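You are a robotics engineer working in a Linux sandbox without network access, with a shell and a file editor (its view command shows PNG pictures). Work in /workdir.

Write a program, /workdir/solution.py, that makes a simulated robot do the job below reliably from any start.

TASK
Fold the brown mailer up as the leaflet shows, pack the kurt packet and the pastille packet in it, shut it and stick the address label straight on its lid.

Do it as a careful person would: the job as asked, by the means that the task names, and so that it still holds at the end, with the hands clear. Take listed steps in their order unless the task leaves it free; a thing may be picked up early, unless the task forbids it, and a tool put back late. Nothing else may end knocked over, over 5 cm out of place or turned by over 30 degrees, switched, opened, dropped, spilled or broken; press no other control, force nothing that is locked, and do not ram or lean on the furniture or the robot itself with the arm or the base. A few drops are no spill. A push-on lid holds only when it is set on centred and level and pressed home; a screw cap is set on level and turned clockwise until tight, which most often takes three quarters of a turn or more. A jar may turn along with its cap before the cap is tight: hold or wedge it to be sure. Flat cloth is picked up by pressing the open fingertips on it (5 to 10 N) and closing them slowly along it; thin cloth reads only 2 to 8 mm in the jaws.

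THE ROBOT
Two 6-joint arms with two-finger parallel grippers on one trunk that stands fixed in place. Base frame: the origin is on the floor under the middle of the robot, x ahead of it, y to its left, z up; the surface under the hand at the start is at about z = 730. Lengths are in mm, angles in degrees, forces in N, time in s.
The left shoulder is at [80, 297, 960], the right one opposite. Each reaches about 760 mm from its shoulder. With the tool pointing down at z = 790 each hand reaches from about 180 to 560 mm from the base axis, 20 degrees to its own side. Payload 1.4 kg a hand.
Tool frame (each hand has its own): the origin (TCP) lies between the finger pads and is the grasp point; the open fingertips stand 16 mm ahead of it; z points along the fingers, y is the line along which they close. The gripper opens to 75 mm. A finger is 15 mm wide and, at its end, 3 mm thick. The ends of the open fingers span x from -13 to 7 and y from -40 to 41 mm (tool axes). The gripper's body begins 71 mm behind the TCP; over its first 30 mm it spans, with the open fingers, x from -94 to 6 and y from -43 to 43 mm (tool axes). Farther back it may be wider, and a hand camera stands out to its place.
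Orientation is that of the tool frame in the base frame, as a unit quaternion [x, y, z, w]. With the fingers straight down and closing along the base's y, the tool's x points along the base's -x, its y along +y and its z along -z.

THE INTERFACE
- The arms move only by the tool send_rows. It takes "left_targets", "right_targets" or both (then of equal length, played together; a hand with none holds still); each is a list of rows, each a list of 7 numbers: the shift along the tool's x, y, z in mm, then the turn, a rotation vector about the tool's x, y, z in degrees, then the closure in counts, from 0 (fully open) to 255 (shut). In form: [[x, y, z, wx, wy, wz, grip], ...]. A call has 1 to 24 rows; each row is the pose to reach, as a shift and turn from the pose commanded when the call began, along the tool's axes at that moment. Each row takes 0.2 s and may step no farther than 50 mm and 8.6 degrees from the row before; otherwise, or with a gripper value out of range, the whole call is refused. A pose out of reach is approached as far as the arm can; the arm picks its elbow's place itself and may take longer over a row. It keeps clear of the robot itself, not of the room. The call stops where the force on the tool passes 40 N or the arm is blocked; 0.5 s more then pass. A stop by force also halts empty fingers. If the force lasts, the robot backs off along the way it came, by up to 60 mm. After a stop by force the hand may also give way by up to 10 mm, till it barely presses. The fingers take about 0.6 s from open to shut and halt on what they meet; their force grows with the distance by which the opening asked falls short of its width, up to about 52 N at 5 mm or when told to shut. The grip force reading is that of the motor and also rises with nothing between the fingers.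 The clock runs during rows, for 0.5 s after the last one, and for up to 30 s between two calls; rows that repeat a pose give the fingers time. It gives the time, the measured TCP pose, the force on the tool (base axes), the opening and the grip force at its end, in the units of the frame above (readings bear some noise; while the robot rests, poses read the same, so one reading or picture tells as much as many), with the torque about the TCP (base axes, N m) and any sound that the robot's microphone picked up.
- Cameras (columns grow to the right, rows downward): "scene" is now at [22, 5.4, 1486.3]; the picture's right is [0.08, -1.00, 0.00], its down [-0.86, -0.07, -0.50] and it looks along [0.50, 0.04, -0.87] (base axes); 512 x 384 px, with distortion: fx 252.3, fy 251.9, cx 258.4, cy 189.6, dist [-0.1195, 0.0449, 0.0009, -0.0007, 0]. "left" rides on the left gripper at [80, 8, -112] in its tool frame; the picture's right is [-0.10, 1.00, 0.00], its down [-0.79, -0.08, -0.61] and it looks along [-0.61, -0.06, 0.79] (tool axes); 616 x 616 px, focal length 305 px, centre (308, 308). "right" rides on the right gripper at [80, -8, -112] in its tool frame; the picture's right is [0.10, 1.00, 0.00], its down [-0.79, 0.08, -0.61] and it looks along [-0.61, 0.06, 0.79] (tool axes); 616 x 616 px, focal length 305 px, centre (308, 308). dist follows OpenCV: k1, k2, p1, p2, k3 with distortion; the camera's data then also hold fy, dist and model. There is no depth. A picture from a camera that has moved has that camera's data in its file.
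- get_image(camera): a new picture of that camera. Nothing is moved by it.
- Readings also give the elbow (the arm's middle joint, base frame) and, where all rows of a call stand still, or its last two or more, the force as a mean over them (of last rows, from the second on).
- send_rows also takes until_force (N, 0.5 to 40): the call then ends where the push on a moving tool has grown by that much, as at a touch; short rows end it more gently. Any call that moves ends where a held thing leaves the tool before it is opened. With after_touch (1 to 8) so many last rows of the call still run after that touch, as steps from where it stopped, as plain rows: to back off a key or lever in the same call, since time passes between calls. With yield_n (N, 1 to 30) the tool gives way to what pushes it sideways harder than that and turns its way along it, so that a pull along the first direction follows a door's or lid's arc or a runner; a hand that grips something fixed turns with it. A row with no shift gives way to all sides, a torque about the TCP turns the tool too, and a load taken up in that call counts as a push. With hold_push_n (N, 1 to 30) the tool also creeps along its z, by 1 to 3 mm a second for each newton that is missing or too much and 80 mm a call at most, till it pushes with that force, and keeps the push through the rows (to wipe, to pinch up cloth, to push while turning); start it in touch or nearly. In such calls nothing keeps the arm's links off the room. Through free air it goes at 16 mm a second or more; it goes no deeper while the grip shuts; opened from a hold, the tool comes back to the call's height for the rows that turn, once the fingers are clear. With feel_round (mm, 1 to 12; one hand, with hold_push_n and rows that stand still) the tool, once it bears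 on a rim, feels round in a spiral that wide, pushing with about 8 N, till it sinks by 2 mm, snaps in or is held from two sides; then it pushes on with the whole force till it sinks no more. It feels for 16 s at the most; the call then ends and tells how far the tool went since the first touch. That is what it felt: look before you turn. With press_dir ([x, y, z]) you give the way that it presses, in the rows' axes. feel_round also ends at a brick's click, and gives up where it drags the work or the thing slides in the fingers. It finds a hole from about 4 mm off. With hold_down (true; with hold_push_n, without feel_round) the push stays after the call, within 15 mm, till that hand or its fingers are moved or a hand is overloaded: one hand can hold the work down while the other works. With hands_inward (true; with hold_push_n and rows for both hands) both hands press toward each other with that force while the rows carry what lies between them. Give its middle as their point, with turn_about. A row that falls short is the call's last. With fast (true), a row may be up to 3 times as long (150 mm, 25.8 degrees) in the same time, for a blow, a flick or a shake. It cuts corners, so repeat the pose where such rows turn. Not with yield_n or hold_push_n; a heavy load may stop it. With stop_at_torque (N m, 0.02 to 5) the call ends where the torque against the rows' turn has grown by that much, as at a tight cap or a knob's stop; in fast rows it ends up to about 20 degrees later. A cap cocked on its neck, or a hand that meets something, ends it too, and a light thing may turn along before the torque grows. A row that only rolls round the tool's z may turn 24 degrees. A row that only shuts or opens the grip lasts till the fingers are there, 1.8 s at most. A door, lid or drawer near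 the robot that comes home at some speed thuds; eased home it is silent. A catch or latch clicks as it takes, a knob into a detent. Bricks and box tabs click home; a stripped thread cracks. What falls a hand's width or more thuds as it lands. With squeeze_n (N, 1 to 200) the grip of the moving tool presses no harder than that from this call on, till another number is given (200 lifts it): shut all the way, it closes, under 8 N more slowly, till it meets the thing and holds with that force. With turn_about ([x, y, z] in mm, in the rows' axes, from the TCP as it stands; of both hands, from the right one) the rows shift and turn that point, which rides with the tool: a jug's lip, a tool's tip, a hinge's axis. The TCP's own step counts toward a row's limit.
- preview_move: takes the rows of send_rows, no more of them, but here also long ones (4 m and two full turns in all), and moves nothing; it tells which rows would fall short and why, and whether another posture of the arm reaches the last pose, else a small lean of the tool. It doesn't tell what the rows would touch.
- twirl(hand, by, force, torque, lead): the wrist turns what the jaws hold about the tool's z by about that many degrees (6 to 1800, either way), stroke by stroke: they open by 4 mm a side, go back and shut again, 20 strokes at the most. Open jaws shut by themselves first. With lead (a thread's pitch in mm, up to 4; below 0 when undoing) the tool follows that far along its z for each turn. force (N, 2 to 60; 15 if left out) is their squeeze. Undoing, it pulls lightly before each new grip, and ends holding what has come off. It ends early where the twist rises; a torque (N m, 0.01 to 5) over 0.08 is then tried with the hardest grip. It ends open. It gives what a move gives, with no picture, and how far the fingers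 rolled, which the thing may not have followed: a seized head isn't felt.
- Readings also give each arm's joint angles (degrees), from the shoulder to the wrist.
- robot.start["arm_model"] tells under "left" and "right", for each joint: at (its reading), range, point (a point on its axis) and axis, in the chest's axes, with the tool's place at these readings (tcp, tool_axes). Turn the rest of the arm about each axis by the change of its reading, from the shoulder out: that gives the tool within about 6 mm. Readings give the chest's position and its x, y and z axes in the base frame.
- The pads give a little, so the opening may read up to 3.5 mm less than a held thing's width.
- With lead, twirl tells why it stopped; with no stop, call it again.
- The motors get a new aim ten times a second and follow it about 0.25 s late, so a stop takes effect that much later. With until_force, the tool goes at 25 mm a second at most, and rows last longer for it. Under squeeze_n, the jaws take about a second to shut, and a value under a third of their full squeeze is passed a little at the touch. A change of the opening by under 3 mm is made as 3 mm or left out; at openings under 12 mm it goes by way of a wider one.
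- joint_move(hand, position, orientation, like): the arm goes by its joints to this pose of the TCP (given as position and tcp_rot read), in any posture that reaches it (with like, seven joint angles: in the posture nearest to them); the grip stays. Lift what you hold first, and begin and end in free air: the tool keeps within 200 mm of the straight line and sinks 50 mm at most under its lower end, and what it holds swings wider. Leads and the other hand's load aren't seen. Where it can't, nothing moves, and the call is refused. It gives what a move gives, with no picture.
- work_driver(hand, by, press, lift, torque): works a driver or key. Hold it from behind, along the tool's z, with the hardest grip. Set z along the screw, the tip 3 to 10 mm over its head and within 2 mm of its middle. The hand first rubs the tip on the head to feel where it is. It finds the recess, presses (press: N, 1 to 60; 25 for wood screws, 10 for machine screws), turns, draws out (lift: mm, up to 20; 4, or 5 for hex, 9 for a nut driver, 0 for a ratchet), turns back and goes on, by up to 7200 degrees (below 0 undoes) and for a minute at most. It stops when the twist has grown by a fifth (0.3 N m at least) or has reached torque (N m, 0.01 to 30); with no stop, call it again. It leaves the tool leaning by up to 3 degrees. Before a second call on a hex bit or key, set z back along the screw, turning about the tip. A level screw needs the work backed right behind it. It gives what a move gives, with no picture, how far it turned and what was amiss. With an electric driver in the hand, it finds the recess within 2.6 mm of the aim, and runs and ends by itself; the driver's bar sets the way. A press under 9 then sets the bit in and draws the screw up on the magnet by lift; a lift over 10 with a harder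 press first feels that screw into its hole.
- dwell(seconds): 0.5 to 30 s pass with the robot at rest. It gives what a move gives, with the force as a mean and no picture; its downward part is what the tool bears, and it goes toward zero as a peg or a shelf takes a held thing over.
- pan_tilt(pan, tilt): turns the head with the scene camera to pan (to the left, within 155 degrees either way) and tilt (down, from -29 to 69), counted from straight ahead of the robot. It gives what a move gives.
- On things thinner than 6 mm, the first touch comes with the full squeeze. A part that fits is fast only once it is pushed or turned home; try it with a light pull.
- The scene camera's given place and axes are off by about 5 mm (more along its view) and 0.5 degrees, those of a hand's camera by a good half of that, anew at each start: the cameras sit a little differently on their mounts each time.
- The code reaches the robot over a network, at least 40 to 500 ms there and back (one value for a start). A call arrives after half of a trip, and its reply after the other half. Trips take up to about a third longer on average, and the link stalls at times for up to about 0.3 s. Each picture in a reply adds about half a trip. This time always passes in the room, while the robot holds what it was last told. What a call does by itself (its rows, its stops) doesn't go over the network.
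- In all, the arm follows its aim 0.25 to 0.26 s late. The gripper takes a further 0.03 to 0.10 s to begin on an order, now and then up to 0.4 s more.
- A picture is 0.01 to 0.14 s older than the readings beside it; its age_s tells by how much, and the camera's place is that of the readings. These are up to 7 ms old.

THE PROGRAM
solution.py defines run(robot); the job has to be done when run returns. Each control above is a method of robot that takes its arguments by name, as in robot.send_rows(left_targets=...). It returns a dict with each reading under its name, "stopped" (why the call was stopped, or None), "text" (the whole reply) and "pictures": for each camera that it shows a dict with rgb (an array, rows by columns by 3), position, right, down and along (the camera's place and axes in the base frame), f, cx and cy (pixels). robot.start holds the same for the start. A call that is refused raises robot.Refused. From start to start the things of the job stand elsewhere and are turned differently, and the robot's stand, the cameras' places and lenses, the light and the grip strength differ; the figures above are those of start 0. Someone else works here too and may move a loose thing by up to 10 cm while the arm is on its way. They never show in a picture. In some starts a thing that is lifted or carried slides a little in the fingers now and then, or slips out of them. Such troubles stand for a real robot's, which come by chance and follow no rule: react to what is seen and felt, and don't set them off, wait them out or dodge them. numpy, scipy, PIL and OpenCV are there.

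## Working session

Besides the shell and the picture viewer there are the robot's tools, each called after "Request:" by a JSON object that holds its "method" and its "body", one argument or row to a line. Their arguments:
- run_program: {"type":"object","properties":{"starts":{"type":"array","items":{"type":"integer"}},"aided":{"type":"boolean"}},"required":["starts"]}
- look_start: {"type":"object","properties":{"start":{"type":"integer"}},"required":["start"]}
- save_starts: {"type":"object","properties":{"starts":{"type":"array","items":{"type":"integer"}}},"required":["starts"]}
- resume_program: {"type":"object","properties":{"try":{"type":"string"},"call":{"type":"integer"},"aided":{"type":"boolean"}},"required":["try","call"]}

Start 0 reads:
time_s: 0.0
left_position: [373.7, 246.2, 943.0]
left_tcp_rot: [0.003, 1.0, 0.005, 0.002]
left_ft_force: [-1.0, 0.5, -0.5]
left_ft_torque: [-0.02, 0.01, 0.02]
left_gripper_width: 74.9
left_gripper_force: 0.1
left_joint angles: [8.8, 20.0, 0.0, 89.4, 70.6, 90.6, 8.6]
left_elbow: [169.0, 283.1, 1207.9]
right_position: [267.0, -38.5, 943.9]
right_tcp_rot: [-0.008, 1.0, 0.006, -0.003]
right_ft_force: [-0.3, 0.1, -0.2]
right_ft_torque: [0.02, -0.01, 0.03]
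right_gripper_width: 74.9
right_gripper_force: 0.1
right_joint angles: [45.9, 20.2, 0.0, 89.0, 70.6, 89.2, 44.9]
right_elbow: [137.1, -220.1, 1208.0]
chest position: [0.0, -0.0, 960.1]
chest axes: [[1.0, -0.0004, 0.0], [0.0004, 1.0, 0.0], [0.0, 0.0, 1.0]]
head pan, tilt: [4.5, 60.2]
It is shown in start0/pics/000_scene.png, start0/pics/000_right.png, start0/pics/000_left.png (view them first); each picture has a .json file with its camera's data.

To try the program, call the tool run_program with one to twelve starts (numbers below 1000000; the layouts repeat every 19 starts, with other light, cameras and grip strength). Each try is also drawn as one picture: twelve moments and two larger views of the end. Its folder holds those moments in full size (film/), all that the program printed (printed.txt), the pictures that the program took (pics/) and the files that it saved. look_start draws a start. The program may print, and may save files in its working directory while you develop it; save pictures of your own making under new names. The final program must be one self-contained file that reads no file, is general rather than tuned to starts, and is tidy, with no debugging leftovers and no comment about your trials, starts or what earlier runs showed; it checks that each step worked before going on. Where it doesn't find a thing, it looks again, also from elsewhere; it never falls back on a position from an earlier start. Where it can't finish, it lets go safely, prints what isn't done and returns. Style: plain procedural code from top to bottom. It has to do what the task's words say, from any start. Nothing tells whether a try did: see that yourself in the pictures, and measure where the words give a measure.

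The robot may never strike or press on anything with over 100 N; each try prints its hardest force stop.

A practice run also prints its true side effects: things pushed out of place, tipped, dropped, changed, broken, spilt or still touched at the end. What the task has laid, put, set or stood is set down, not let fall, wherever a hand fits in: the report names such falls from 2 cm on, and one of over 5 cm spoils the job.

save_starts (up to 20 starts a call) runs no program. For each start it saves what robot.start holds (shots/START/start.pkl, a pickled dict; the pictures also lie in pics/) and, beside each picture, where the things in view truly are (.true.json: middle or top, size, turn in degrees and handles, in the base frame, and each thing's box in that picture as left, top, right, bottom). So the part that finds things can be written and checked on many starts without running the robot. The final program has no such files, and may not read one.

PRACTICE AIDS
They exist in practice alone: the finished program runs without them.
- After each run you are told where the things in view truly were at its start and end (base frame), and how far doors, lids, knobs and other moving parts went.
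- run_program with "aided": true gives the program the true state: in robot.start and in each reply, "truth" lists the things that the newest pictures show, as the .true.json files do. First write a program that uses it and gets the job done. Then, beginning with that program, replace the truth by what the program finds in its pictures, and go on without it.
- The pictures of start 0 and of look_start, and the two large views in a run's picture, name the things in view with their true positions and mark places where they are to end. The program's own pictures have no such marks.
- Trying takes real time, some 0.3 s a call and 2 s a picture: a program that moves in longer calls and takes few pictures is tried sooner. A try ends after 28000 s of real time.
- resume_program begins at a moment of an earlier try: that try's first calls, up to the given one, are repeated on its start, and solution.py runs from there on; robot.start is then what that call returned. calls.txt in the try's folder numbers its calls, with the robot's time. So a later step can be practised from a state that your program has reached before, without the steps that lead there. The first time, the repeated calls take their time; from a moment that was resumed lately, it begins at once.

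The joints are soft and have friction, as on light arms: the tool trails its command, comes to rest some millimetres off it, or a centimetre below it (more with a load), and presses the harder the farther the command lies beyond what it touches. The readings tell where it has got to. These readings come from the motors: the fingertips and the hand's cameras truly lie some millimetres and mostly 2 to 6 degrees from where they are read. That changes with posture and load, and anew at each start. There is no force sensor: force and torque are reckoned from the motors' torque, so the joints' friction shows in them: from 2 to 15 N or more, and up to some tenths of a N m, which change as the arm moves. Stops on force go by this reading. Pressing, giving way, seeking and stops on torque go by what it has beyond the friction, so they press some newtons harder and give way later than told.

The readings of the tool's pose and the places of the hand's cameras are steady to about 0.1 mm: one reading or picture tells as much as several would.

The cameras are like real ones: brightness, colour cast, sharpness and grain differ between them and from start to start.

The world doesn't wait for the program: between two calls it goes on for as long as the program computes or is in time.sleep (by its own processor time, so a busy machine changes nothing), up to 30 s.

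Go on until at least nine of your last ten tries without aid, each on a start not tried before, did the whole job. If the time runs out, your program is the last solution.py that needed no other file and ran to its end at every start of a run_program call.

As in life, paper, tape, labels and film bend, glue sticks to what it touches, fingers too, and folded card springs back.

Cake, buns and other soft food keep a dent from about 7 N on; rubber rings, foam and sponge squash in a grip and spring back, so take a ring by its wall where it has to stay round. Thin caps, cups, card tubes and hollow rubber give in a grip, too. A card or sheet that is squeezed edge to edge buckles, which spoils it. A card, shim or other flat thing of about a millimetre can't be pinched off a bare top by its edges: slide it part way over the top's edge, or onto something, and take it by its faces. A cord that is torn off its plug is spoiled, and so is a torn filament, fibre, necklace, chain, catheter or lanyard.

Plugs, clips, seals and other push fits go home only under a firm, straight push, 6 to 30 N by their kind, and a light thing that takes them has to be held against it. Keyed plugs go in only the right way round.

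```bash
cd /workdir && ls -laR . | head -50 && cat start0/pics/*.json && nproc && free -g && python3 -c "import cv2, scipy, numpy; print(cv2.__version__, scipy.__version__, numpy.__version__)"
```

```text
.:
total 16
drwxr-xr-x  4 agent agent 4096 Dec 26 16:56 .
drwxr-xr-x 22 root  root  4096 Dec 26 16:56 ..
drwxr-xr-x  2 agent agent 4096 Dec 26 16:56 pics
drwxr-xr-x  3 agent agent 4096 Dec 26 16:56 start0

./pics:
total 8
drwxr-xr-x 2 agent agent 4096 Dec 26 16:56 .
drwxr-xr-x 4 agent agent 4096 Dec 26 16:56 ..

./start0:
total 12
drwxr-xr-x 3 agent agent 4096 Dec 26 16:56 .
drwxr-xr-x 4 agent agent 4096 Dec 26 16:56 ..
drwxr-xr-x 2 agent agent 4096 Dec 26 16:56 pics

./start0/pics:
total 1420
drwxr-xr-x 2 agent agent   4096 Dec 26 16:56 .
drwxr-xr-x 3 agent agent   4096 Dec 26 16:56 ..
-rw-r--r-- 1 agent agent    196 Jan  1  1970 000_left.json
-rw-r--r-- 1 agent agent 554937 Jan  1  1970 000_left.png
-rw-r--r-- 1 agent agent    194 Jan  1  1970 000_right.json
-rw-r--r-- 1 agent agent 587486 Jan  1  1970 000_right.png
-rw-r--r-- 1 agent agent    272 Jan  1  1970 000_scene.json
-rw-r--r-- 1 agent agent 286635 Jan  1  1970 000_scene.png
{"position": [294.0, 252.0, 1056.1], "right": [0.1032, 0.9946, 0.0104], "down": [0.785, -0.0878, 0.6132], "along": [0.6108, -0.0552, -0.7899], "f": 304.6, "cx": 308.0, "cy": 308.0, "age_s": 0.047}{"position": [186.9, -50.6, 1056.1], "right": [-0.113, 0.9935, 0.0133], "down": [0.7905, 0.0818, 0.607], "along": [0.6019, 0.0791, -0.7947], "f": 304.6, "cx": 308.0, "cy": 308.0, "age_s": 0.046}{"position": [22.0, 5.4, 1486.3], "right": [0.0788, -0.9969, 0.0], "down": [-0.8649, -0.0683, -0.4973], "along": [0.4957, 0.0392, -0.8676], "f": 252.3, "cx": 258.4, "cy": 189.6, "fy": 251.9, "dist": [-0.1195, 0.0449, 0.0009, -0.0007, 0], "model": "radial",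 "age_s": 0.039}2
               total        used        free      shared  buff/cache   available
Mem:               3           0           3           0           0           3
Swap:              0           0           0
4.12.0 1.16.1 2.3.5
```

View /workdir/start0/pics/000_scene.png

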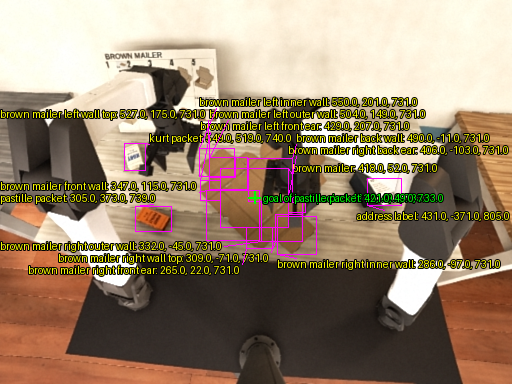

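View /workdir/start0/pics/000_right.png

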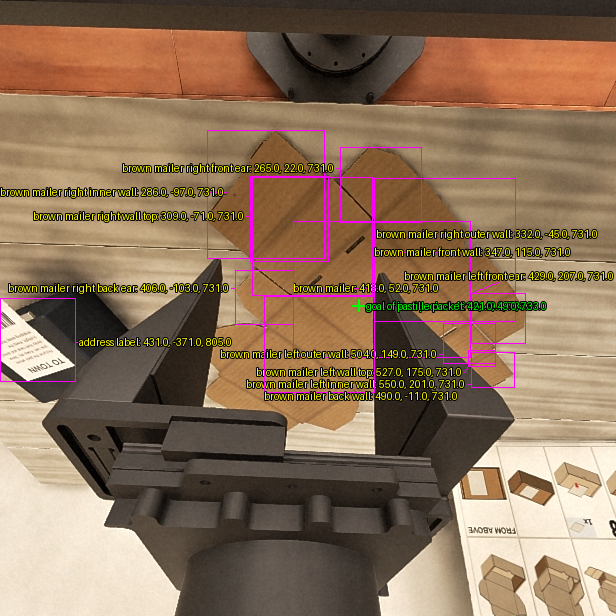

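View /workdir/start0/pics/000_left.png

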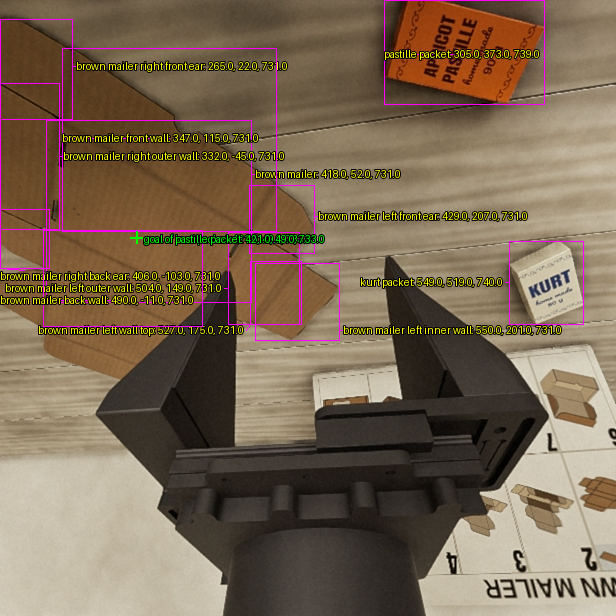

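Request:
{"method": "save_starts", "body": {
  "starts": [0,1,2,3,4,5,6,7,8,9,10,11,12,13,14,15,16,17,18]
}}

```text
shots/0: start.pkl, pics/000_scene.true.json, pics/000_right.true.json, pics/000_left.true.json
shots/1: start.pkl, pics/000_scene.true.json, pics/000_right.true.json, pics/000_left.true.json
shots/2: start.pkl, pics/000_scene.true.json, pics/000_right.true.json, pics/000_left.true.json
shots/3: start.pkl, pics/000_scene.true.json, pics/000_right.true.json, pics/000_left.true.json
shots/4: start.pkl, pics/000_scene.true.json, pics/000_right.true.json, pics/000_left.true.json
shots/5: start.pkl, pics/000_scene.true.json, pics/000_right.true.json, pics/000_left.true.json
shots/6: start.pkl, pics/000_scene.true.json, pics/000_right.true.json, pics/000_left.true.json
shots/7: start.pkl, pics/000_scene.true.json, pics/000_right.true.json, pics/000_left.true.json
shots/8: start.pkl, pics/000_scene.true.json, pics/000_right.true.json, pics/000_left.true.json
shots/9: start.pkl, pics/000_scene.true.json, pics/000_right.true.json, pics/000_left.true.json
shots/10: start.pkl, pics/000_scene.true.json, pics/000_right.true.json, pics/000_left.true.json
shots/11: start.pkl, pics/000_scene.true.json, pics/000_right.true.json, pics/000_left.true.json
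shots/12: start.pkl, pics/000_scene.true.json, pics/000_right.true.json, pics/000_left.true.json
shots/13: start.pkl, pics/000_scene.true.json, pics/000_right.true.json, pics/000_left.true.json
shots/14: start.pkl, pics/000_scene.true.json, pics/000_right.true.json, pics/000_left.true.json
shots/15: start.pkl, pics/000_scene.true.json, pics/000_right.true.json, pics/000_left.true.json
shots/16: start.pkl, pics/000_scene.true.json, pics/000_right.true.json, pics/000_left.true.json
shots/17: start.pkl, pics/000_scene.true.json, pics/000_right.true.json, pics/000_left.true.json
shots/18: start.pkl, pics/000_scene.true.json, pics/000_right.true.json, pics/000_left.true.json
```

```bash
cd /workdir && ls shots/0 shots/0/pics && cat shots/0/pics/000_scene.true.json && python3 -c "
import pickle
d=pickle.load(open('shots/0/start.pkl','rb'))
for k,v in d.items():
    if k=='pictures':
        for c,p in v.items(): print(c,{a:(b if a!='rgb' else b.shape) for a,b in p.items()})
    else: print(k,v)
"
```

```text
shots/0:
pics
start.pkl

shots/0/pics:
000_left.json
000_left.png
000_left.true.json
000_right.json
000_right.png
000_right.true.json
000_scene.json
000_scene.png
000_scene.true.json
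{"time_s": 0.0, "things": [{"name": "brown mailer", "centre": [418.0, 52.0, 731.0], "size": [196.0, 128.0, 3.0], "yaw": -132.0, "tilt": 0, "foot_top_z": [730.0, 733.0], "box": [220, 168, 288, 227]}, {"name": "kurt packet", "centre": [549.0, 519.0, 740.0], "size": [55.0, 100.0, 21.0], "yaw": 119.0, "tilt": 0, "foot_top_z": [730.0, 751.0], "box": [124, 143, 145, 170]}, {"name": "brown mailer inside", "top": [421.0, 49.0, 733.0], "size": [152.0, 101.0], "yaw": -132.0}, {"name": "pastille packet", "centre": [305.0, 373.0, 739.0], "size": [48.0, 105.0, 18.0], "yaw": 162.0, "tilt": 0, "foot_top_z": [730.0, 748.0], "box": [135, 206, 171, 231]}, {"name": "address label", "centre": [431.0, -371.0, 805.0], "size": [76.0, 100.0, 0.0], "yaw": -67.0, "tilt": 0, "foot_top_z": [804.0, 806.0], "box": [367, 178, 401, 205]}, {"name": "brown mailer right wall top", "centre": [309.0, -71.0, 731.0], "moves": "turns", "axis": [-0.75, 0.66, 0.0], "pivot": [311.0, -69.0, 731.0], "now": 0.0, "shut_open": [90.0, 0.0], "box": [275, 214, 302, 241]}, {"name": "brown mailer right inner wall", "centre": [286.0, -97.0, 731.0], "handles": [[270.0, -114.0, 731.0]], "moves": "turns", "axis": [-0.75, 0.66, 0.0], "pivot": [306.0, -74.0, 731.0], "now": 0.0, "shut_open": [90.0, 0.0], "box": [277, 216, 316, 254]}, {"name": "brown mailer right outer wall", "centre": [332.0, -45.0, 731.0], "moves": "turns", "axis": [-0.75, 0.66, 0.0], "pivot": [353.0, -21.0, 731.0], "now": 0.0, "shut_open": [90.0, 0.0], "box": [261, 202, 302, 241]}, {"name": "brown mailer right front ear", "centre": [265.0, 22.0, 731.0], "handles": [[253.0, 2.0, 731.0]], "moves": "turns", "axis": [-0.75, 0.66, 0.0], "pivot": [283.0, 45.0, 731.0], "now": -0.0, "shut_open": [90.0, 0.0], "box": [246, 227, 272, 248]}, {"name": "brown mailer left front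 ear", "centre": [429.0, 207.0, 731.0], "handles": [[448.0, 222.0, 731.0]], "moves": "turns", "axis": [0.75, -0.66, 0.0], "pivot": [409.0, 187.0, 731.0], "now": -0.0, "shut_open": [90.0, 0.0], "box": [200, 180, 220, 200]}, {"name": "brown mailer front wall", "centre": [347.0, 115.0, 731.0], "moves": "turns", "axis": [0.66, 0.75, 0.0], "pivot": [370.0, 95.0, 731.0], "now": 0.0, "shut_open": [90.0, 0.0], "box": [206, 190, 259, 240]}, {"name": "brown mailer right back ear", "centre": [406.0, -103.0, 731.0], "handles": [[388.0, -118.0, 731.0]], "moves": "turns", "axis": [-0.75, 0.66, 0.0], "pivot": [427.0, -83.0, 731.0], "now": 0.0, "shut_open": [90.0, 0.0], "box": [288, 197, 305, 212]}, {"name": "brown mailer left outer wall", "centre": [504.0, 149.0, 731.0], "moves": "turns", "axis": [0.75, -0.66, 0.0], "pivot": [483.0, 126.0, 731.0], "now": 0.0, "shut_open": [90.0, 0.0], "box": [209, 157, 247, 189]}, {"name": "brown mailer left wall top", "centre": [527.0, 175.0, 731.0], "moves": "turns", "axis": [0.75, -0.66, 0.0], "pivot": [525.0, 173.0, 731.0], "now": 0.0, "shut_open": [90.0, 0.0], "box": [209, 157, 235, 177]}, {"name": "brown mailer left inner wall", "centre": [550.0, 201.0, 731.0], "handles": [[565.0, 218.0, 731.0]], "moves": "turns", "axis": [0.75, -0.66, 0.0], "pivot": [529.0, 178.0, 731.0], "now": 0.0, "shut_open": [90.0, 0.0], "box": [199, 148, 234, 176]}, {"name": "brown mailer back wall", "centre": [490.0, -11.0, 731.0], "moves": "turns", "axis": [-0.66, -0.75, 0.0], "pivot": [466.0, 10.0, 731.0], "now": -0.0, "shut_open": [90.0, 0.0], "box": [248, 158, 292, 201]}]}stopped None
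text time_s: 0.0
left_position: [373.7, 246.2, 943.0]
left_tcp_rot: [0.003, 1.0, 0.005, 0.002]
left_ft_force: [-1.0, 0.5, -0.5]
left_ft_torque: [-0.02, 0.01, 0.02]
left_gripper_width: 74.9
left_gripper_force: 0.1
left_joint angles: [8.8, 20.0, 0.0, 89.4, 70.6, 90.6, 8.6]
left_elbow: [169.0, 283.1, 1207.9]
right_position: [267.0, -38.5, 943.9]
right_tcp_rot: [-0.008, 1.0, 0.006, -0.003]
right_ft_force: [-0.3, 0.1, -0.2]
right_ft_torque: [0.02, -0.01, 0.03]
right_gripper_width: 74.9
right_gripper_force: 0.1
right_joint angles: [45.9, 20.2, 0.0, 89.0, 70.6, 89.2, 44.9]
right_elbow: [137.1, -220.1, 1208.0]
chest position: [0.0, -0.0, 960.1]
chest axes: [[1.0, -0.0004, 0.0], [0.0004, 1.0, 0.0], [0.0, 0.0, 1.0]]
head pan, tilt: [4.5, 60.2]
time_s 0.0
left_position [373.7, 246.2, 943.0]
left_tcp_rot [0.003, 1.0, 0.005, 0.002]
left_ft_force [-1.0, 0.5, -0.5]
left_ft_torque [-0.02, 0.01, 0.02]
left_gripper_width 74.9
left_gripper_force 0.1
left_joint angles [8.8, 20.0, 0.0, 89.4, 70.6, 90.6, 8.6]
left_elbow [169.0, 283.1, 1207.9]
right_position [267.0, -38.5, 943.9]
right_tcp_rot [-0.008, 1.0, 0.006, -0.003]
right_ft_force [-0.3, 0.1, -0.2]
right_ft_torque [0.02, -0.01, 0.03]
right_gripper_width 74.9
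right_gripper_force 0.1
right_joint angles [45.9, 20.2, 0.0, 89.0, 70.6, 89.2, 44.9]
right_elbow [137.1, -220.1, 1208.0]
chest position [0.0, -0.0, 960.1]
chest axes [[1.0, -0.0004, 0.0], [0.0004, 1.0, 0.0], [0.0, 0.0, 1.0]]
head pan, tilt [4.5, 60.2]
scene {'position': array([  22. ,    5.4, 1486.3]), 'right': array([ 0.0788, -0.9969,  0.    ]), 'down': array([-0.8649, -0.0683, -0.4973]), 'along': array([ 0.4957,  0.0392, -0.8676]), 'f': 252.3, 'cx': 258.4, 'cy': 189.6, 'fy': 251.9, 'dist': array([-0.1195,  0.0449,  0.0009, -0.0007,  0.    ]), 'model': 'radial', 'age_s': 0.039, 'rgb': (384, 512, 3)}
right {'position': array([ 186.9,  -50.6, 1056.1]), 'right': array([-0.113 ,  0.9935,  0.0133]), 'down': array([0.7905, 0.0818, 0.607 ]), 'along': array([ 0.6019,  0.0791, -0.7947]), 'f': 304.6, 'cx': 308.0, 'cy': 308.0, 'age_s': 0.046, 'rgb': (616, 616, 3)}
left {'position': array([ 294. ,  252. , 1056.1]), 'right': array([0.1032, 0.9946, 0.0104]), 'down': array([ 0.785 , -0.0878,  0.6132]), 'along': array([ 0.6108, -0.0552, -0.7899]), 'f': 304.6, 'cx': 308.0, 'cy': 308.0, 'age_s': 0.047, 'rgb': (616, 616, 3)}
arm_model {'left': {'at': [8.83, 19.98, 0.0, 89.38, 70.57, 90.59, 8.58], 'range': [[-148.0, 173.0], [-88.0, 118.0], [0.0, 0.0], [2.0, 175.0], [-88.0, 88.0], [2.0, 178.0], [-118.0, 118.0]], 'point': [[60.0, 300.0, -40.9], [79.8, 296.9, 0.0], [79.8, 296.9, 0.0], [168.9, 283.1, 248.1], [417.0, 244.5, 223.5], [456.1, 238.5, 149.5], [417.2, 244.9, 114.2]], 'axis': [[0.0, 0.0, -1.0], [0.1535, 0.9882, 0.0], [0.0, 0.0, 0.0], [0.1535, 0.9882, 0.0], [0.1535, 0.9882, 0.0], [0.9882, -0.1535, 0.0012], [-0.0028, -0.01, 0.9999]], 'slides': [False, False, False, False, False, False, False], 'tcp': [373.5, 246.4, -16.9], 'tool_axes': [[-1.0, 0.0043, -0.0028], [0.0042, 0.9999, 0.0101],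 [0.0028, 0.01, -0.9999]]}, 'right': {'at': [45.88, 20.2, 0.0, 89.01, 70.6, 89.18, 44.92], 'range': [[-148.0, 173.0], [-88.0, 118.0], [0.0, 0.0], [2.0, 175.0], [-88.0, 88.0], [2.0, 178.0], [-118.0, 118.0]], 'point': [[60.0, -300.0, -40.9], [73.9, -285.6, 0.0], [73.9, -285.6, 0.0], [137.4, -220.2, 247.8], [312.2, -39.9, 223.8], [339.9, -11.4, 149.9], [312.1, -39.3, 114.5]], 'axis': [[0.0, 0.0, 1.0], [-0.7179, 0.6962, 0.0], [0.0, 0.0, 0.0], [-0.7179, 0.6962, 0.0], [-0.7179, 0.6962, 0.0], [-0.6962, -0.7179, -0.0033], [-0.008, 0.0124, -0.9999]], 'slides': [False, False, False, False, False, False, False], 'tcp': [267.0, -38.4, -16.1], 'tool_axes': [[-0.9998, -0.0169, 0.0078], [-0.0168, 0.9998, 0.0125], [-0.008, 0.0124, -0.9999]]}}
```

```bash
cd /workdir && mkdir -p v && python3 -c "
from PIL import Image
for part,rng in enumerate([range(0,6),range(6,12),range(12,19)]):
    W=Image.new('RGB',(512*3,384*3))
    for i,s in enumerate(rng):
        W.paste(Image.open(f'shots/{s}/pics/000_scene.png'),((i%3)*512,(i//3)*384))
    W=W.crop((0,0,1536,384*((len(rng)+2)//3)))
    W.save(f'v/scenes{part}.png')
"
```

```text
(no output)
```

View /workdir/v/scenes0.png

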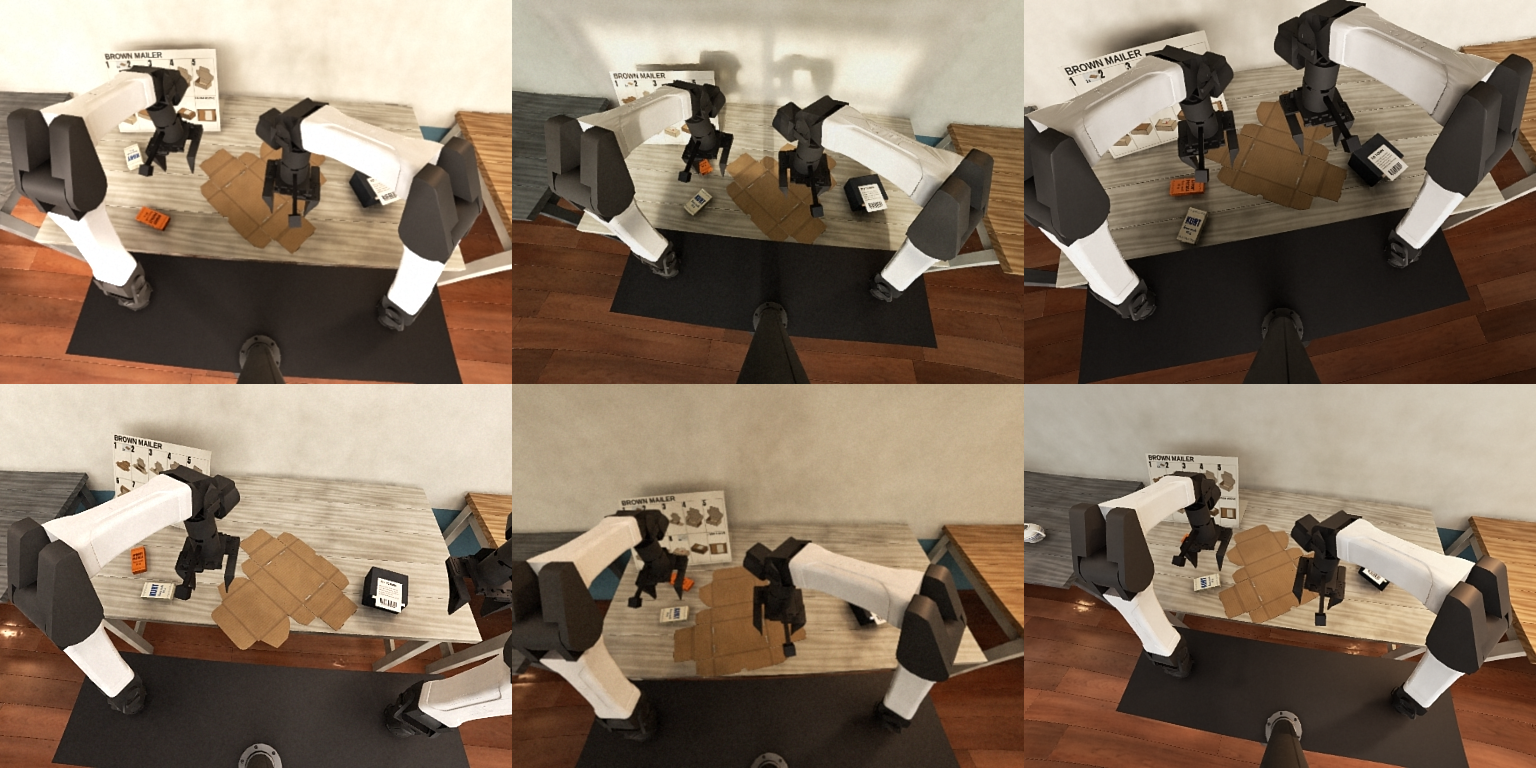

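View /workdir/v/scenes1.png

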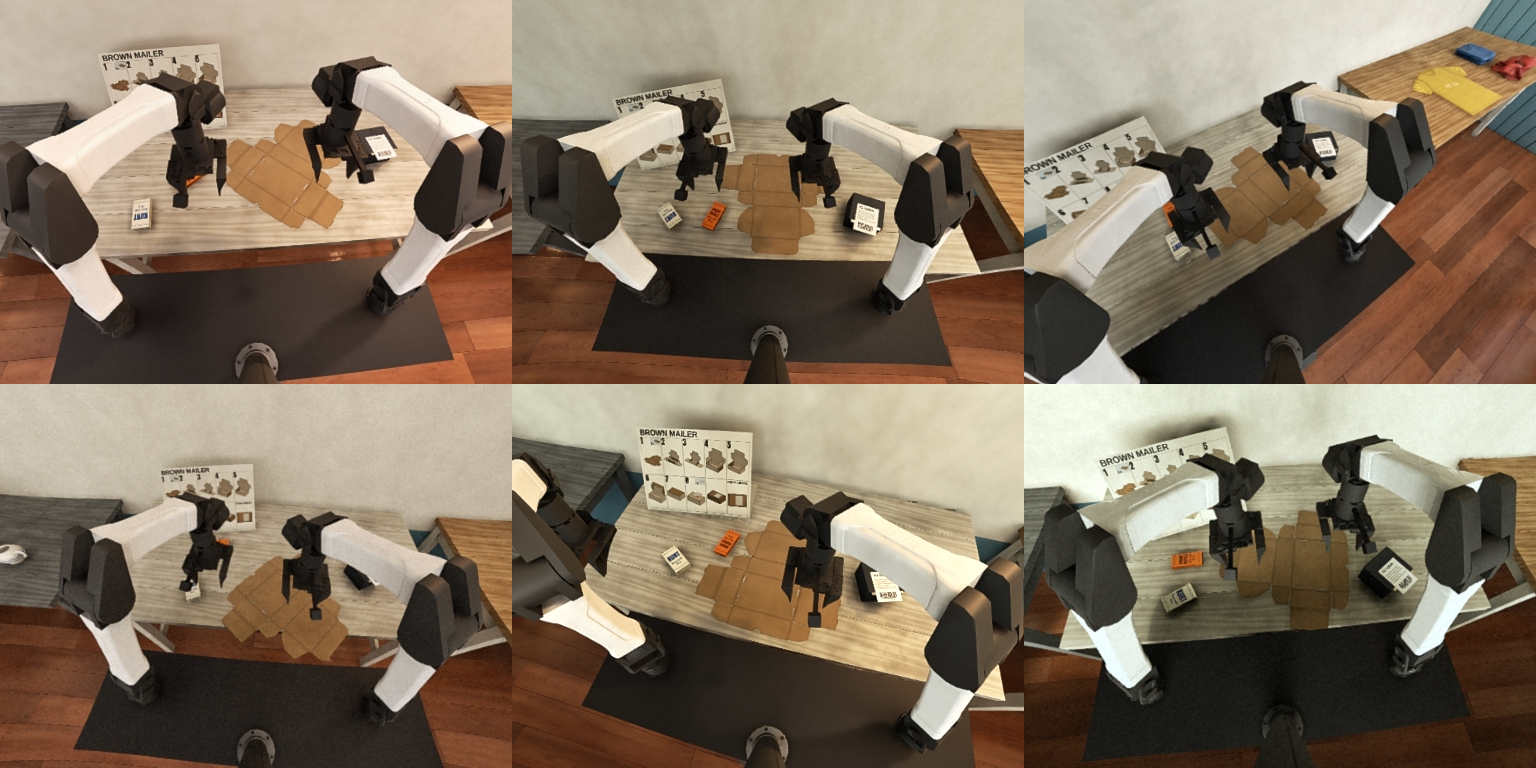

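View /workdir/v/scenes2.png

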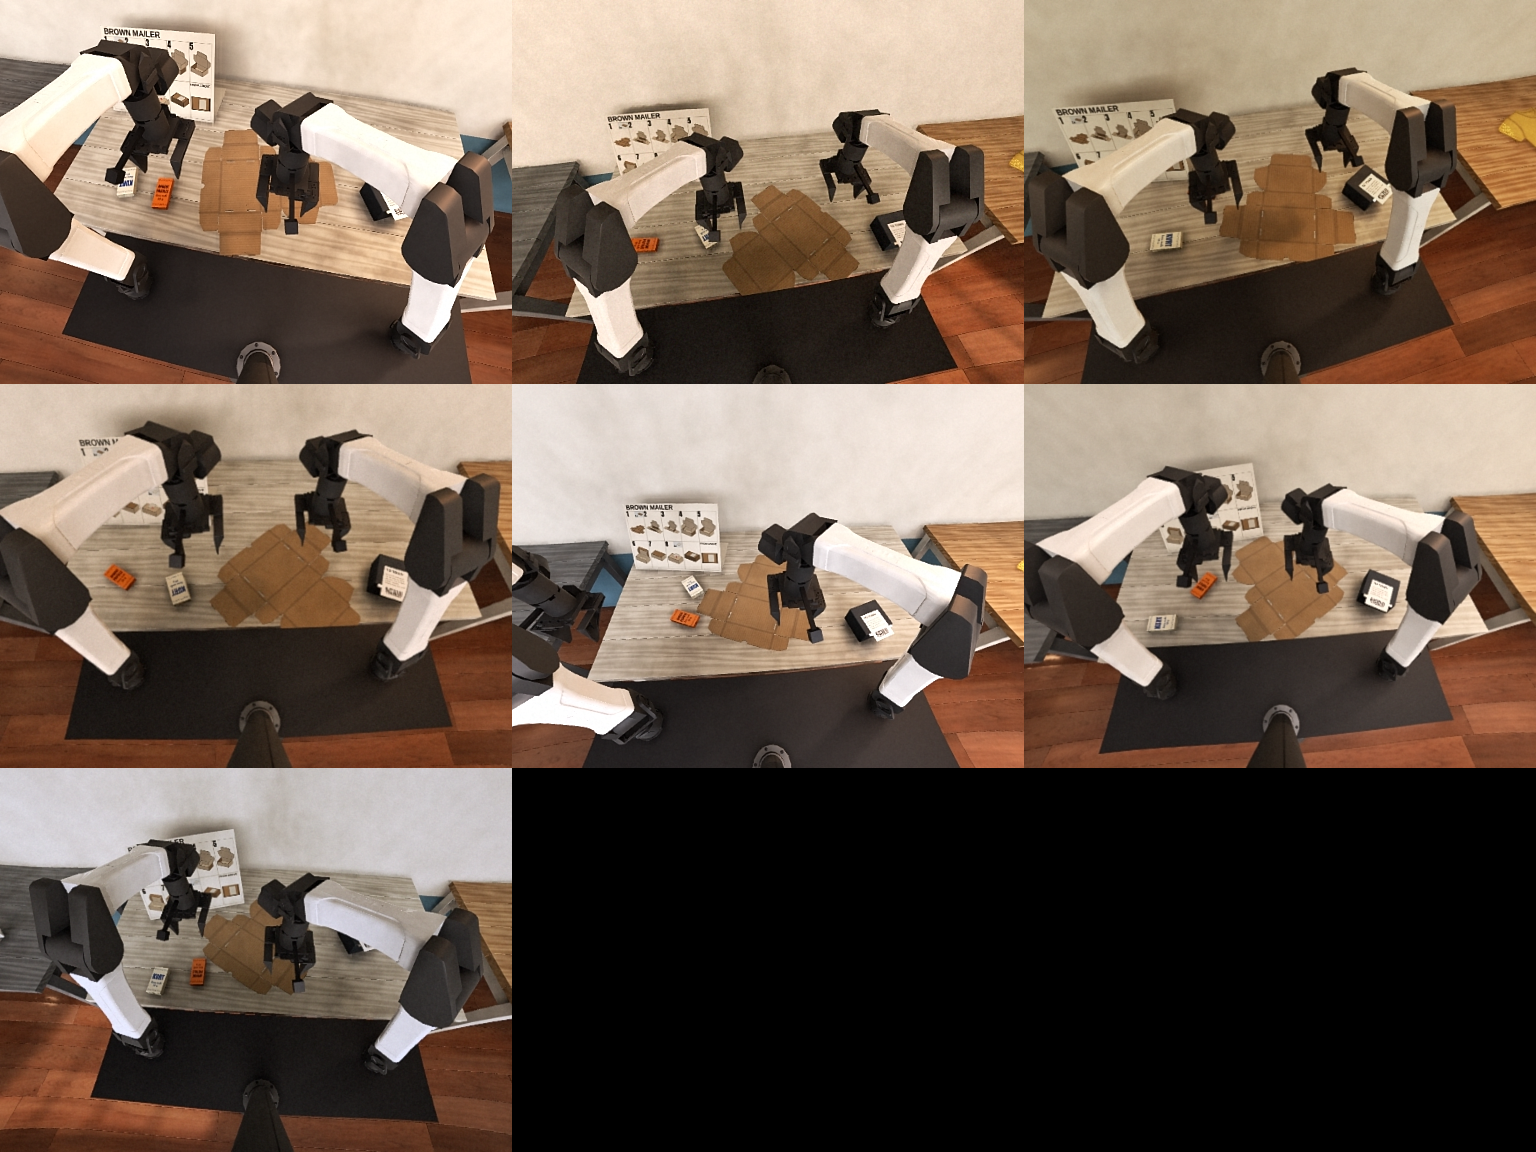

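```bash
cd /workdir && python3 -c "
import json,pickle
for s in range(19):
    T={}
    for c in ['scene','left','right']:
        for t in json.load(open(f'shots/{s}/pics/000_{c}.true.json'))['things']: T[t['name']]=t
    d=pickle.load(open(f'shots/{s}/start.pkl','rb'))
    print(s, d['left_position'],d['right_position'],d['head pan, tilt'])
    for n,t in T.items():
        if 'moves' not in t: print('    ',n,t.get('centre',t.get('top')),t['size'],t['yaw'])
"
```

```text
0 [373.7, 246.2, 943.0] [267.0, -38.5, 943.9] [4.5, 60.2]
     brown mailer [418.0, 52.0, 731.0] [196.0, 128.0, 3.0] -132.0
     kurt packet [549.0, 519.0, 740.0] [55.0, 100.0, 21.0] 119.0
     brown mailer inside [421.0, 49.0, 733.0] [152.0, 101.0] -132.0
     pastille packet [305.0, 373.0, 739.0] [48.0, 105.0, 18.0] 162.0
     address label [431.0, -371.0, 805.0] [76.0, 100.0, 0.0] -67.0
1 [330.1, 217.5, 942.7] [269.0, -55.9, 970.0] [5.4, 63.3]
     brown mailer [367.0, 29.0, 731.0] [196.0, 128.0, 3.0] -131.0
     kurt packet [306.0, 308.0, 740.0] [55.0, 100.0, 21.0] -124.0
     brown mailer inside [370.0, 26.0, 733.0] [152.0, 101.0] -131.0
     pastille packet [486.0, 340.0, 739.0] [48.0, 105.0, 18.0] -49.0
     address label [361.0, -331.0, 805.0] [76.0, 100.0, 0.0] -74.0
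2 [324.0, 85.3, 944.1] [298.7, -144.3, 1002.9] [-10.7, 66.3]
     brown mailer [423.0, -63.0, 731.0] [196.0, 128.0, 3.0] -121.0
     kurt packet [258.0, 208.0, 740.0] [55.0, 100.0, 21.0] -116.0
     brown mailer inside [427.0, -65.0, 733.0] [152.0, 101.0] -121.0
     pastille packet [389.0, 219.0, 739.0] [48.0, 105.0, 18.0] 174.0
     address label [325.0, -392.0, 805.0] [76.0, 100.0, 0.0] -61.0
     label feeder [354.0, -376.0, 767.0] [120.0, 118.0, 75.0] -61.0
3 [304.1, 138.9, 972.0] [275.2, -441.9, 987.5] [4.5, 58.4]
     brown mailer [503.0, -78.0, 731.0] [196.0, 128.0, 3.0] 48.0
     kurt packet [394.0, 370.0, 740.0] [55.0, 100.0, 21.0] 1.0
     brown mailer inside [500.0, -76.0, 733.0] [152.0, 101.0] 48.0
     pastille packet [515.0, 479.0, 739.0] [48.0, 105.0, 18.0] -69.0
     address label [405.0, -359.0, 805.0] [76.0, 100.0, 0.0] -104.0
     label feeder [437.0, -367.0, 767.0] [120.0, 118.0, 75.0] -104.0
4 [378.6, 284.7, 942.4] [269.0, -37.7, 942.4] [-2.1, 53.3]
     brown mailer [339.0, 92.0, 731.0] [196.0, 128.0, 3.0] -81.0
     kurt packet [417.0, 338.0, 740.0] [55.0, 100.0, 21.0] -174.0
     brown mailer inside [343.0, 93.0, 733.0] [152.0, 101.0] -81.0
     pastille packet [569.0, 345.0, 739.0] [48.0, 105.0, 18.0] -27.0
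     address label [384.0, -403.0, 805.0] [76.0, 100.0, 0.0] -77.0
5 [337.0, 286.5, 943.9] [268.1, -39.8, 943.3] [8.1, 59.3]
     brown mailer [429.0, 91.0, 731.0] [196.0, 128.0, 3.0] -55.0
     kurt packet [376.0, 366.0, 740.0] [55.0, 100.0, 21.0] 24.0
     brown mailer inside [432.0, 94.0, 733.0] [152.0, 101.0] -55.0
     pastille packet [571.0, 498.0, 739.0] [48.0, 105.0, 18.0] 169.0
     address label [495.0, -280.0, 805.0] [76.0, 100.0, 0.0] -128.0
6 [318.7, 100.5, 975.1] [334.8, -207.1, 982.1] [-4.5, 60.5]
     brown mailer [487.0, -114.0, 731.0] [196.0, 128.0, 3.0] -131.0
     kurt packet [380.0, 340.0, 740.0] [55.0, 100.0, 21.0] 95.0
     brown mailer inside [490.0, -116.0, 733.0] [152.0, 101.0] -131.0
     pastille packet [507.0, 196.0, 739.0] [48.0, 105.0, 18.0] 40.0
     address label [553.0, -481.0, 805.0] [76.0, 100.0, 0.0] -81.0
7 [341.6, 199.5, 943.4] [315.4, -99.9, 944.3] [1.6, 59.6]
     brown mailer [516.0, -15.0, 731.0] [196.0, 128.0, 3.0] 89.0
     kurt packet [331.0, 389.0, 740.0] [55.0, 100.0, 21.0] 134.0
     brown mailer inside [512.0, -15.0, 733.0] [152.0, 101.0] 89.0
     pastille packet [338.0, 219.0, 739.0] [48.0, 105.0, 18.0] -111.0
     address label [314.0, -317.0, 805.0] [76.0, 100.0, 0.0] -108.0
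     label feeder [346.0, -327.0, 767.0] [120.0, 118.0, 75.0] -108.0
8 [273.5, 2.7, 945.5] [284.3, -274.0, 964.3] [-33.6, 58.0]
     brown mailer [452.0, -290.0, 731.0] [196.0, 128.0, 3.0] 11.0
     kurt packet [418.0, 138.0, 740.0] [55.0, 100.0, 21.0] 93.0
     brown mailer inside [452.0, -286.0, 733.0] [152.0, 101.0] 11.0
     pastille packet [546.0, 114.0, 739.0] [48.0, 105.0, 18.0] 90.0
     address label [448.0, -530.0, 805.0] [76.0, 100.0, 0.0] -114.0
9 [356.7, 172.4, 944.2] [315.2, -103.8, 943.8] [4.1, 55.8]
     brown mailer [459.0, -32.0, 731.0] [196.0, 128.0, 3.0] 139.0
     kurt packet [446.0, 298.0, 740.0] [55.0, 100.0, 21.0] -68.0
     brown mailer inside [456.0, -35.0, 733.0] [152.0, 101.0] 139.0
     pastille packet [685.0, 240.0, 739.0] [48.0, 105.0, 18.0] 7.0
     address label [534.0, -424.0, 805.0] [76.0, 100.0, 0.0] -60.0
10 [203.3, 519.5, 973.7] [271.9, -16.7, 944.0] [13.9, 60.5]
     brown mailer [356.0, 103.0, 731.0] [196.0, 128.0, 3.0] -91.0
     kurt packet [402.0, 444.0, 740.0] [55.0, 100.0, 21.0] -34.0
     brown mailer inside [360.0, 103.0, 733.0] [152.0, 101.0] -91.0
     pastille packet [514.0, 293.0, 739.0] [48.0, 105.0, 18.0] 78.0
     address label [439.0, -247.0, 805.0] [76.0, 100.0, 0.0] -73.0
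     label feeder [470.0, -237.0, 767.0] [120.0, 118.0, 75.0] -73.0
11 [328.7, 69.2, 943.6] [344.6, -190.5, 943.5] [-5.3, 63.4]
     brown mailer [418.0, -147.0, 731.0] [196.0, 128.0, 3.0] -11.0
     kurt packet [328.0, 293.0, 740.0] [55.0, 100.0, 21.0] -153.0
     brown mailer inside [419.0, -143.0, 733.0] [152.0, 101.0] -11.0
     pastille packet [469.0, 277.0, 739.0] [48.0, 105.0, 18.0] 4.0
     address label [314.0, -393.0, 805.0] [76.0, 100.0, 0.0] -55.0
     label feeder [341.0, -375.0, 767.0] [120.0, 118.0, 75.0] -55.0
12 [284.1, 276.8, 1004.7] [269.5, 1.9, 944.5] [11.0, 61.5]
     brown mailer [427.0, 150.0, 731.0] [196.0, 128.0, 3.0] -168.0
     kurt packet [365.0, 518.0, 740.0] [55.0, 100.0, 21.0] 108.0
     brown mailer inside [428.0, 146.0, 733.0] [152.0, 101.0] -168.0
     pastille packet [348.0, 385.0, 739.0] [48.0, 105.0, 18.0] -83.0
     address label [418.0, -325.0, 805.0] [76.0, 100.0, 0.0] -64.0
13 [325.8, 64.0, 946.7] [376.8, -284.0, 943.4] [-8.7, 53.2]
     brown mailer [391.0, -179.0, 731.0] [196.0, 128.0, 3.0] 32.0
     kurt packet [415.0, 165.0, 740.0] [55.0, 100.0, 21.0] 116.0
     brown mailer inside [389.0, -176.0, 733.0] [152.0, 101.0] 32.0
     pastille packet [408.0, 401.0, 739.0] [48.0, 105.0, 18.0] 174.0
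     address label [277.0, -508.0, 805.0] [76.0, 100.0, 0.0] -86.0
14 [325.9, 64.7, 945.0] [390.8, -257.4, 944.0] [-13.2, 58.9]
     brown mailer [331.0, -115.0, 731.0] [196.0, 128.0, 3.0] -107.0
     kurt packet [355.0, 296.0, 740.0] [55.0, 100.0, 21.0] 173.0
     brown mailer inside [335.0, -117.0, 733.0] [152.0, 101.0] -107.0
     pastille packet [527.0, 162.0, 739.0] [48.0, 105.0, 18.0] 154.0
     address label [358.0, -437.0, 805.0] [76.0, 100.0, 0.0] -60.0
     label feeder [386.0, -421.0, 767.0] [120.0, 118.0, 75.0] -60.0
15 [309.9, 126.7, 999.4] [358.3, -160.7, 944.0] [-2.2, 64.0]
     brown mailer [391.0, -62.0, 731.0] [196.0, 128.0, 3.0] 131.0
     kurt packet [325.0, 248.0, 740.0] [55.0, 100.0, 21.0] 111.0
     brown mailer inside [388.0, -65.0, 733.0] [152.0, 101.0] 131.0
     pastille packet [374.0, 454.0, 739.0] [48.0, 105.0, 18.0] -32.0
     address label [295.0, -416.0, 805.0] [76.0, 100.0, 0.0] -111.0
16 [244.1, 484.5, 984.5] [256.1, -84.1, 1006.3] [-4.4, 52.6]
     brown mailer [424.0, 29.0, 731.0] [196.0, 128.0, 3.0] -109.0
     kurt packet [562.0, 293.0, 740.0] [55.0, 100.0, 21.0] 125.0
     brown mailer inside [427.0, 28.0, 733.0] [152.0, 101.0] -109.0
     pastille packet [414.0, 303.0, 739.0] [48.0, 105.0, 18.0] -20.0
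     address label [301.0, -404.0, 805.0] [76.0, 100.0, 0.0] -74.0
     label feeder [333.0, -395.0, 767.0] [120.0, 118.0, 75.0] -74.0
17 [298.8, 147.1, 998.0] [316.8, -106.6, 943.5] [-4.6, 59.7]
     brown mailer [356.0, -79.0, 731.0] [196.0, 128.0, 3.0] -56.0
     kurt packet [273.0, 404.0, 740.0] [55.0, 100.0, 21.0] 1.0
     brown mailer inside [359.0, -77.0, 733.0] [152.0, 101.0] -56.0
     pastille packet [418.0, 266.0, 739.0] [48.0, 105.0, 18.0] 55.0
     address label [298.0, -365.0, 805.0] [76.0, 100.0, 0.0] -120.0
18 [376.4, 236.5, 943.1] [265.7, -51.8, 944.2] [3.9, 62.3]
     brown mailer [443.0, 67.0, 731.0] [196.0, 128.0, 3.0] -123.0
     kurt packet [291.0, 396.0, 740.0] [55.0, 100.0, 21.0] -94.0
     brown mailer inside [446.0, 65.0, 733.0] [152.0, 101.0] -123.0
     pastille packet [337.0, 253.0, 739.0] [48.0, 105.0, 18.0] 94.0
     address label [480.0, -373.0, 805.0] [76.0, 100.0, 0.0] -71.0
```

```bash
cd /workdir && python3 -c "
from PIL import Image
im=Image.open('shots/10/pics/000_scene.png').crop((115,35,255,145)).resize((1120,880),Image.LANCZOS); im.save('v/a.png')
"
cat > solution.py <<'EOF'
import numpy as np, pickle
from scipy.spatial.transform import Rotation as Rot

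def look_rot(cam_dir_along, up_hint):
    pass

def run(robot):
    s=robot.start
    print(s.keys())
    print(s.get('truth'))
    print([a for a in dir(robot) if not a.startswith('_')])
    # left hand: look at leaflet
    def R_of(z,x):
        z=np.array(z,float);z/=np.linalg.norm(z);x=np.array(x,float);x-=z*(x@z);x/=np.linalg.norm(x)
        return np.column_stack([x,np.cross(z,x),z])
    r=robot.joint_move(hand='right',position=[250,-450,1000],orientation=[0,1,0,0]); print(r['text'])
    for p,z in [([450,400,950],[0.5,0,-1]),([520,420,900],[1,0,-1]),([560,380,900],[1,0,-1]),([560,480,900],[1,0,-1]),([600,420,850],[1,0,-0.6])]:
        R=R_of(z,[0,0,1]) if False else R_of(z,[-1,0,0])
        try:
            r=robot.joint_move(hand='left',position=p,orientation=list(Rot.from_matrix(R).as_quat())); print(r['text'])
            r=robot.get_image(camera='left'); print(r['text'], r.keys())
        except robot.Refused as e: print('refused',e)
    r=robot.joint_move(hand='left',position=[250,450,1000],orientation=[0,1,0,0]); print(r['text'])
    r=robot.get_image(camera='scene')
    r=robot.send_rows(left_targets=[[0,0,10,0,0,0,0]]); print(r['text'],r.keys(),r['pictures'].keys())
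    print(r.get('truth'))
    r=robot.preview_move(left_targets=[[0,0,600,0,0,0,0]]); print(r)
EOF
```

```text
(no output)
```

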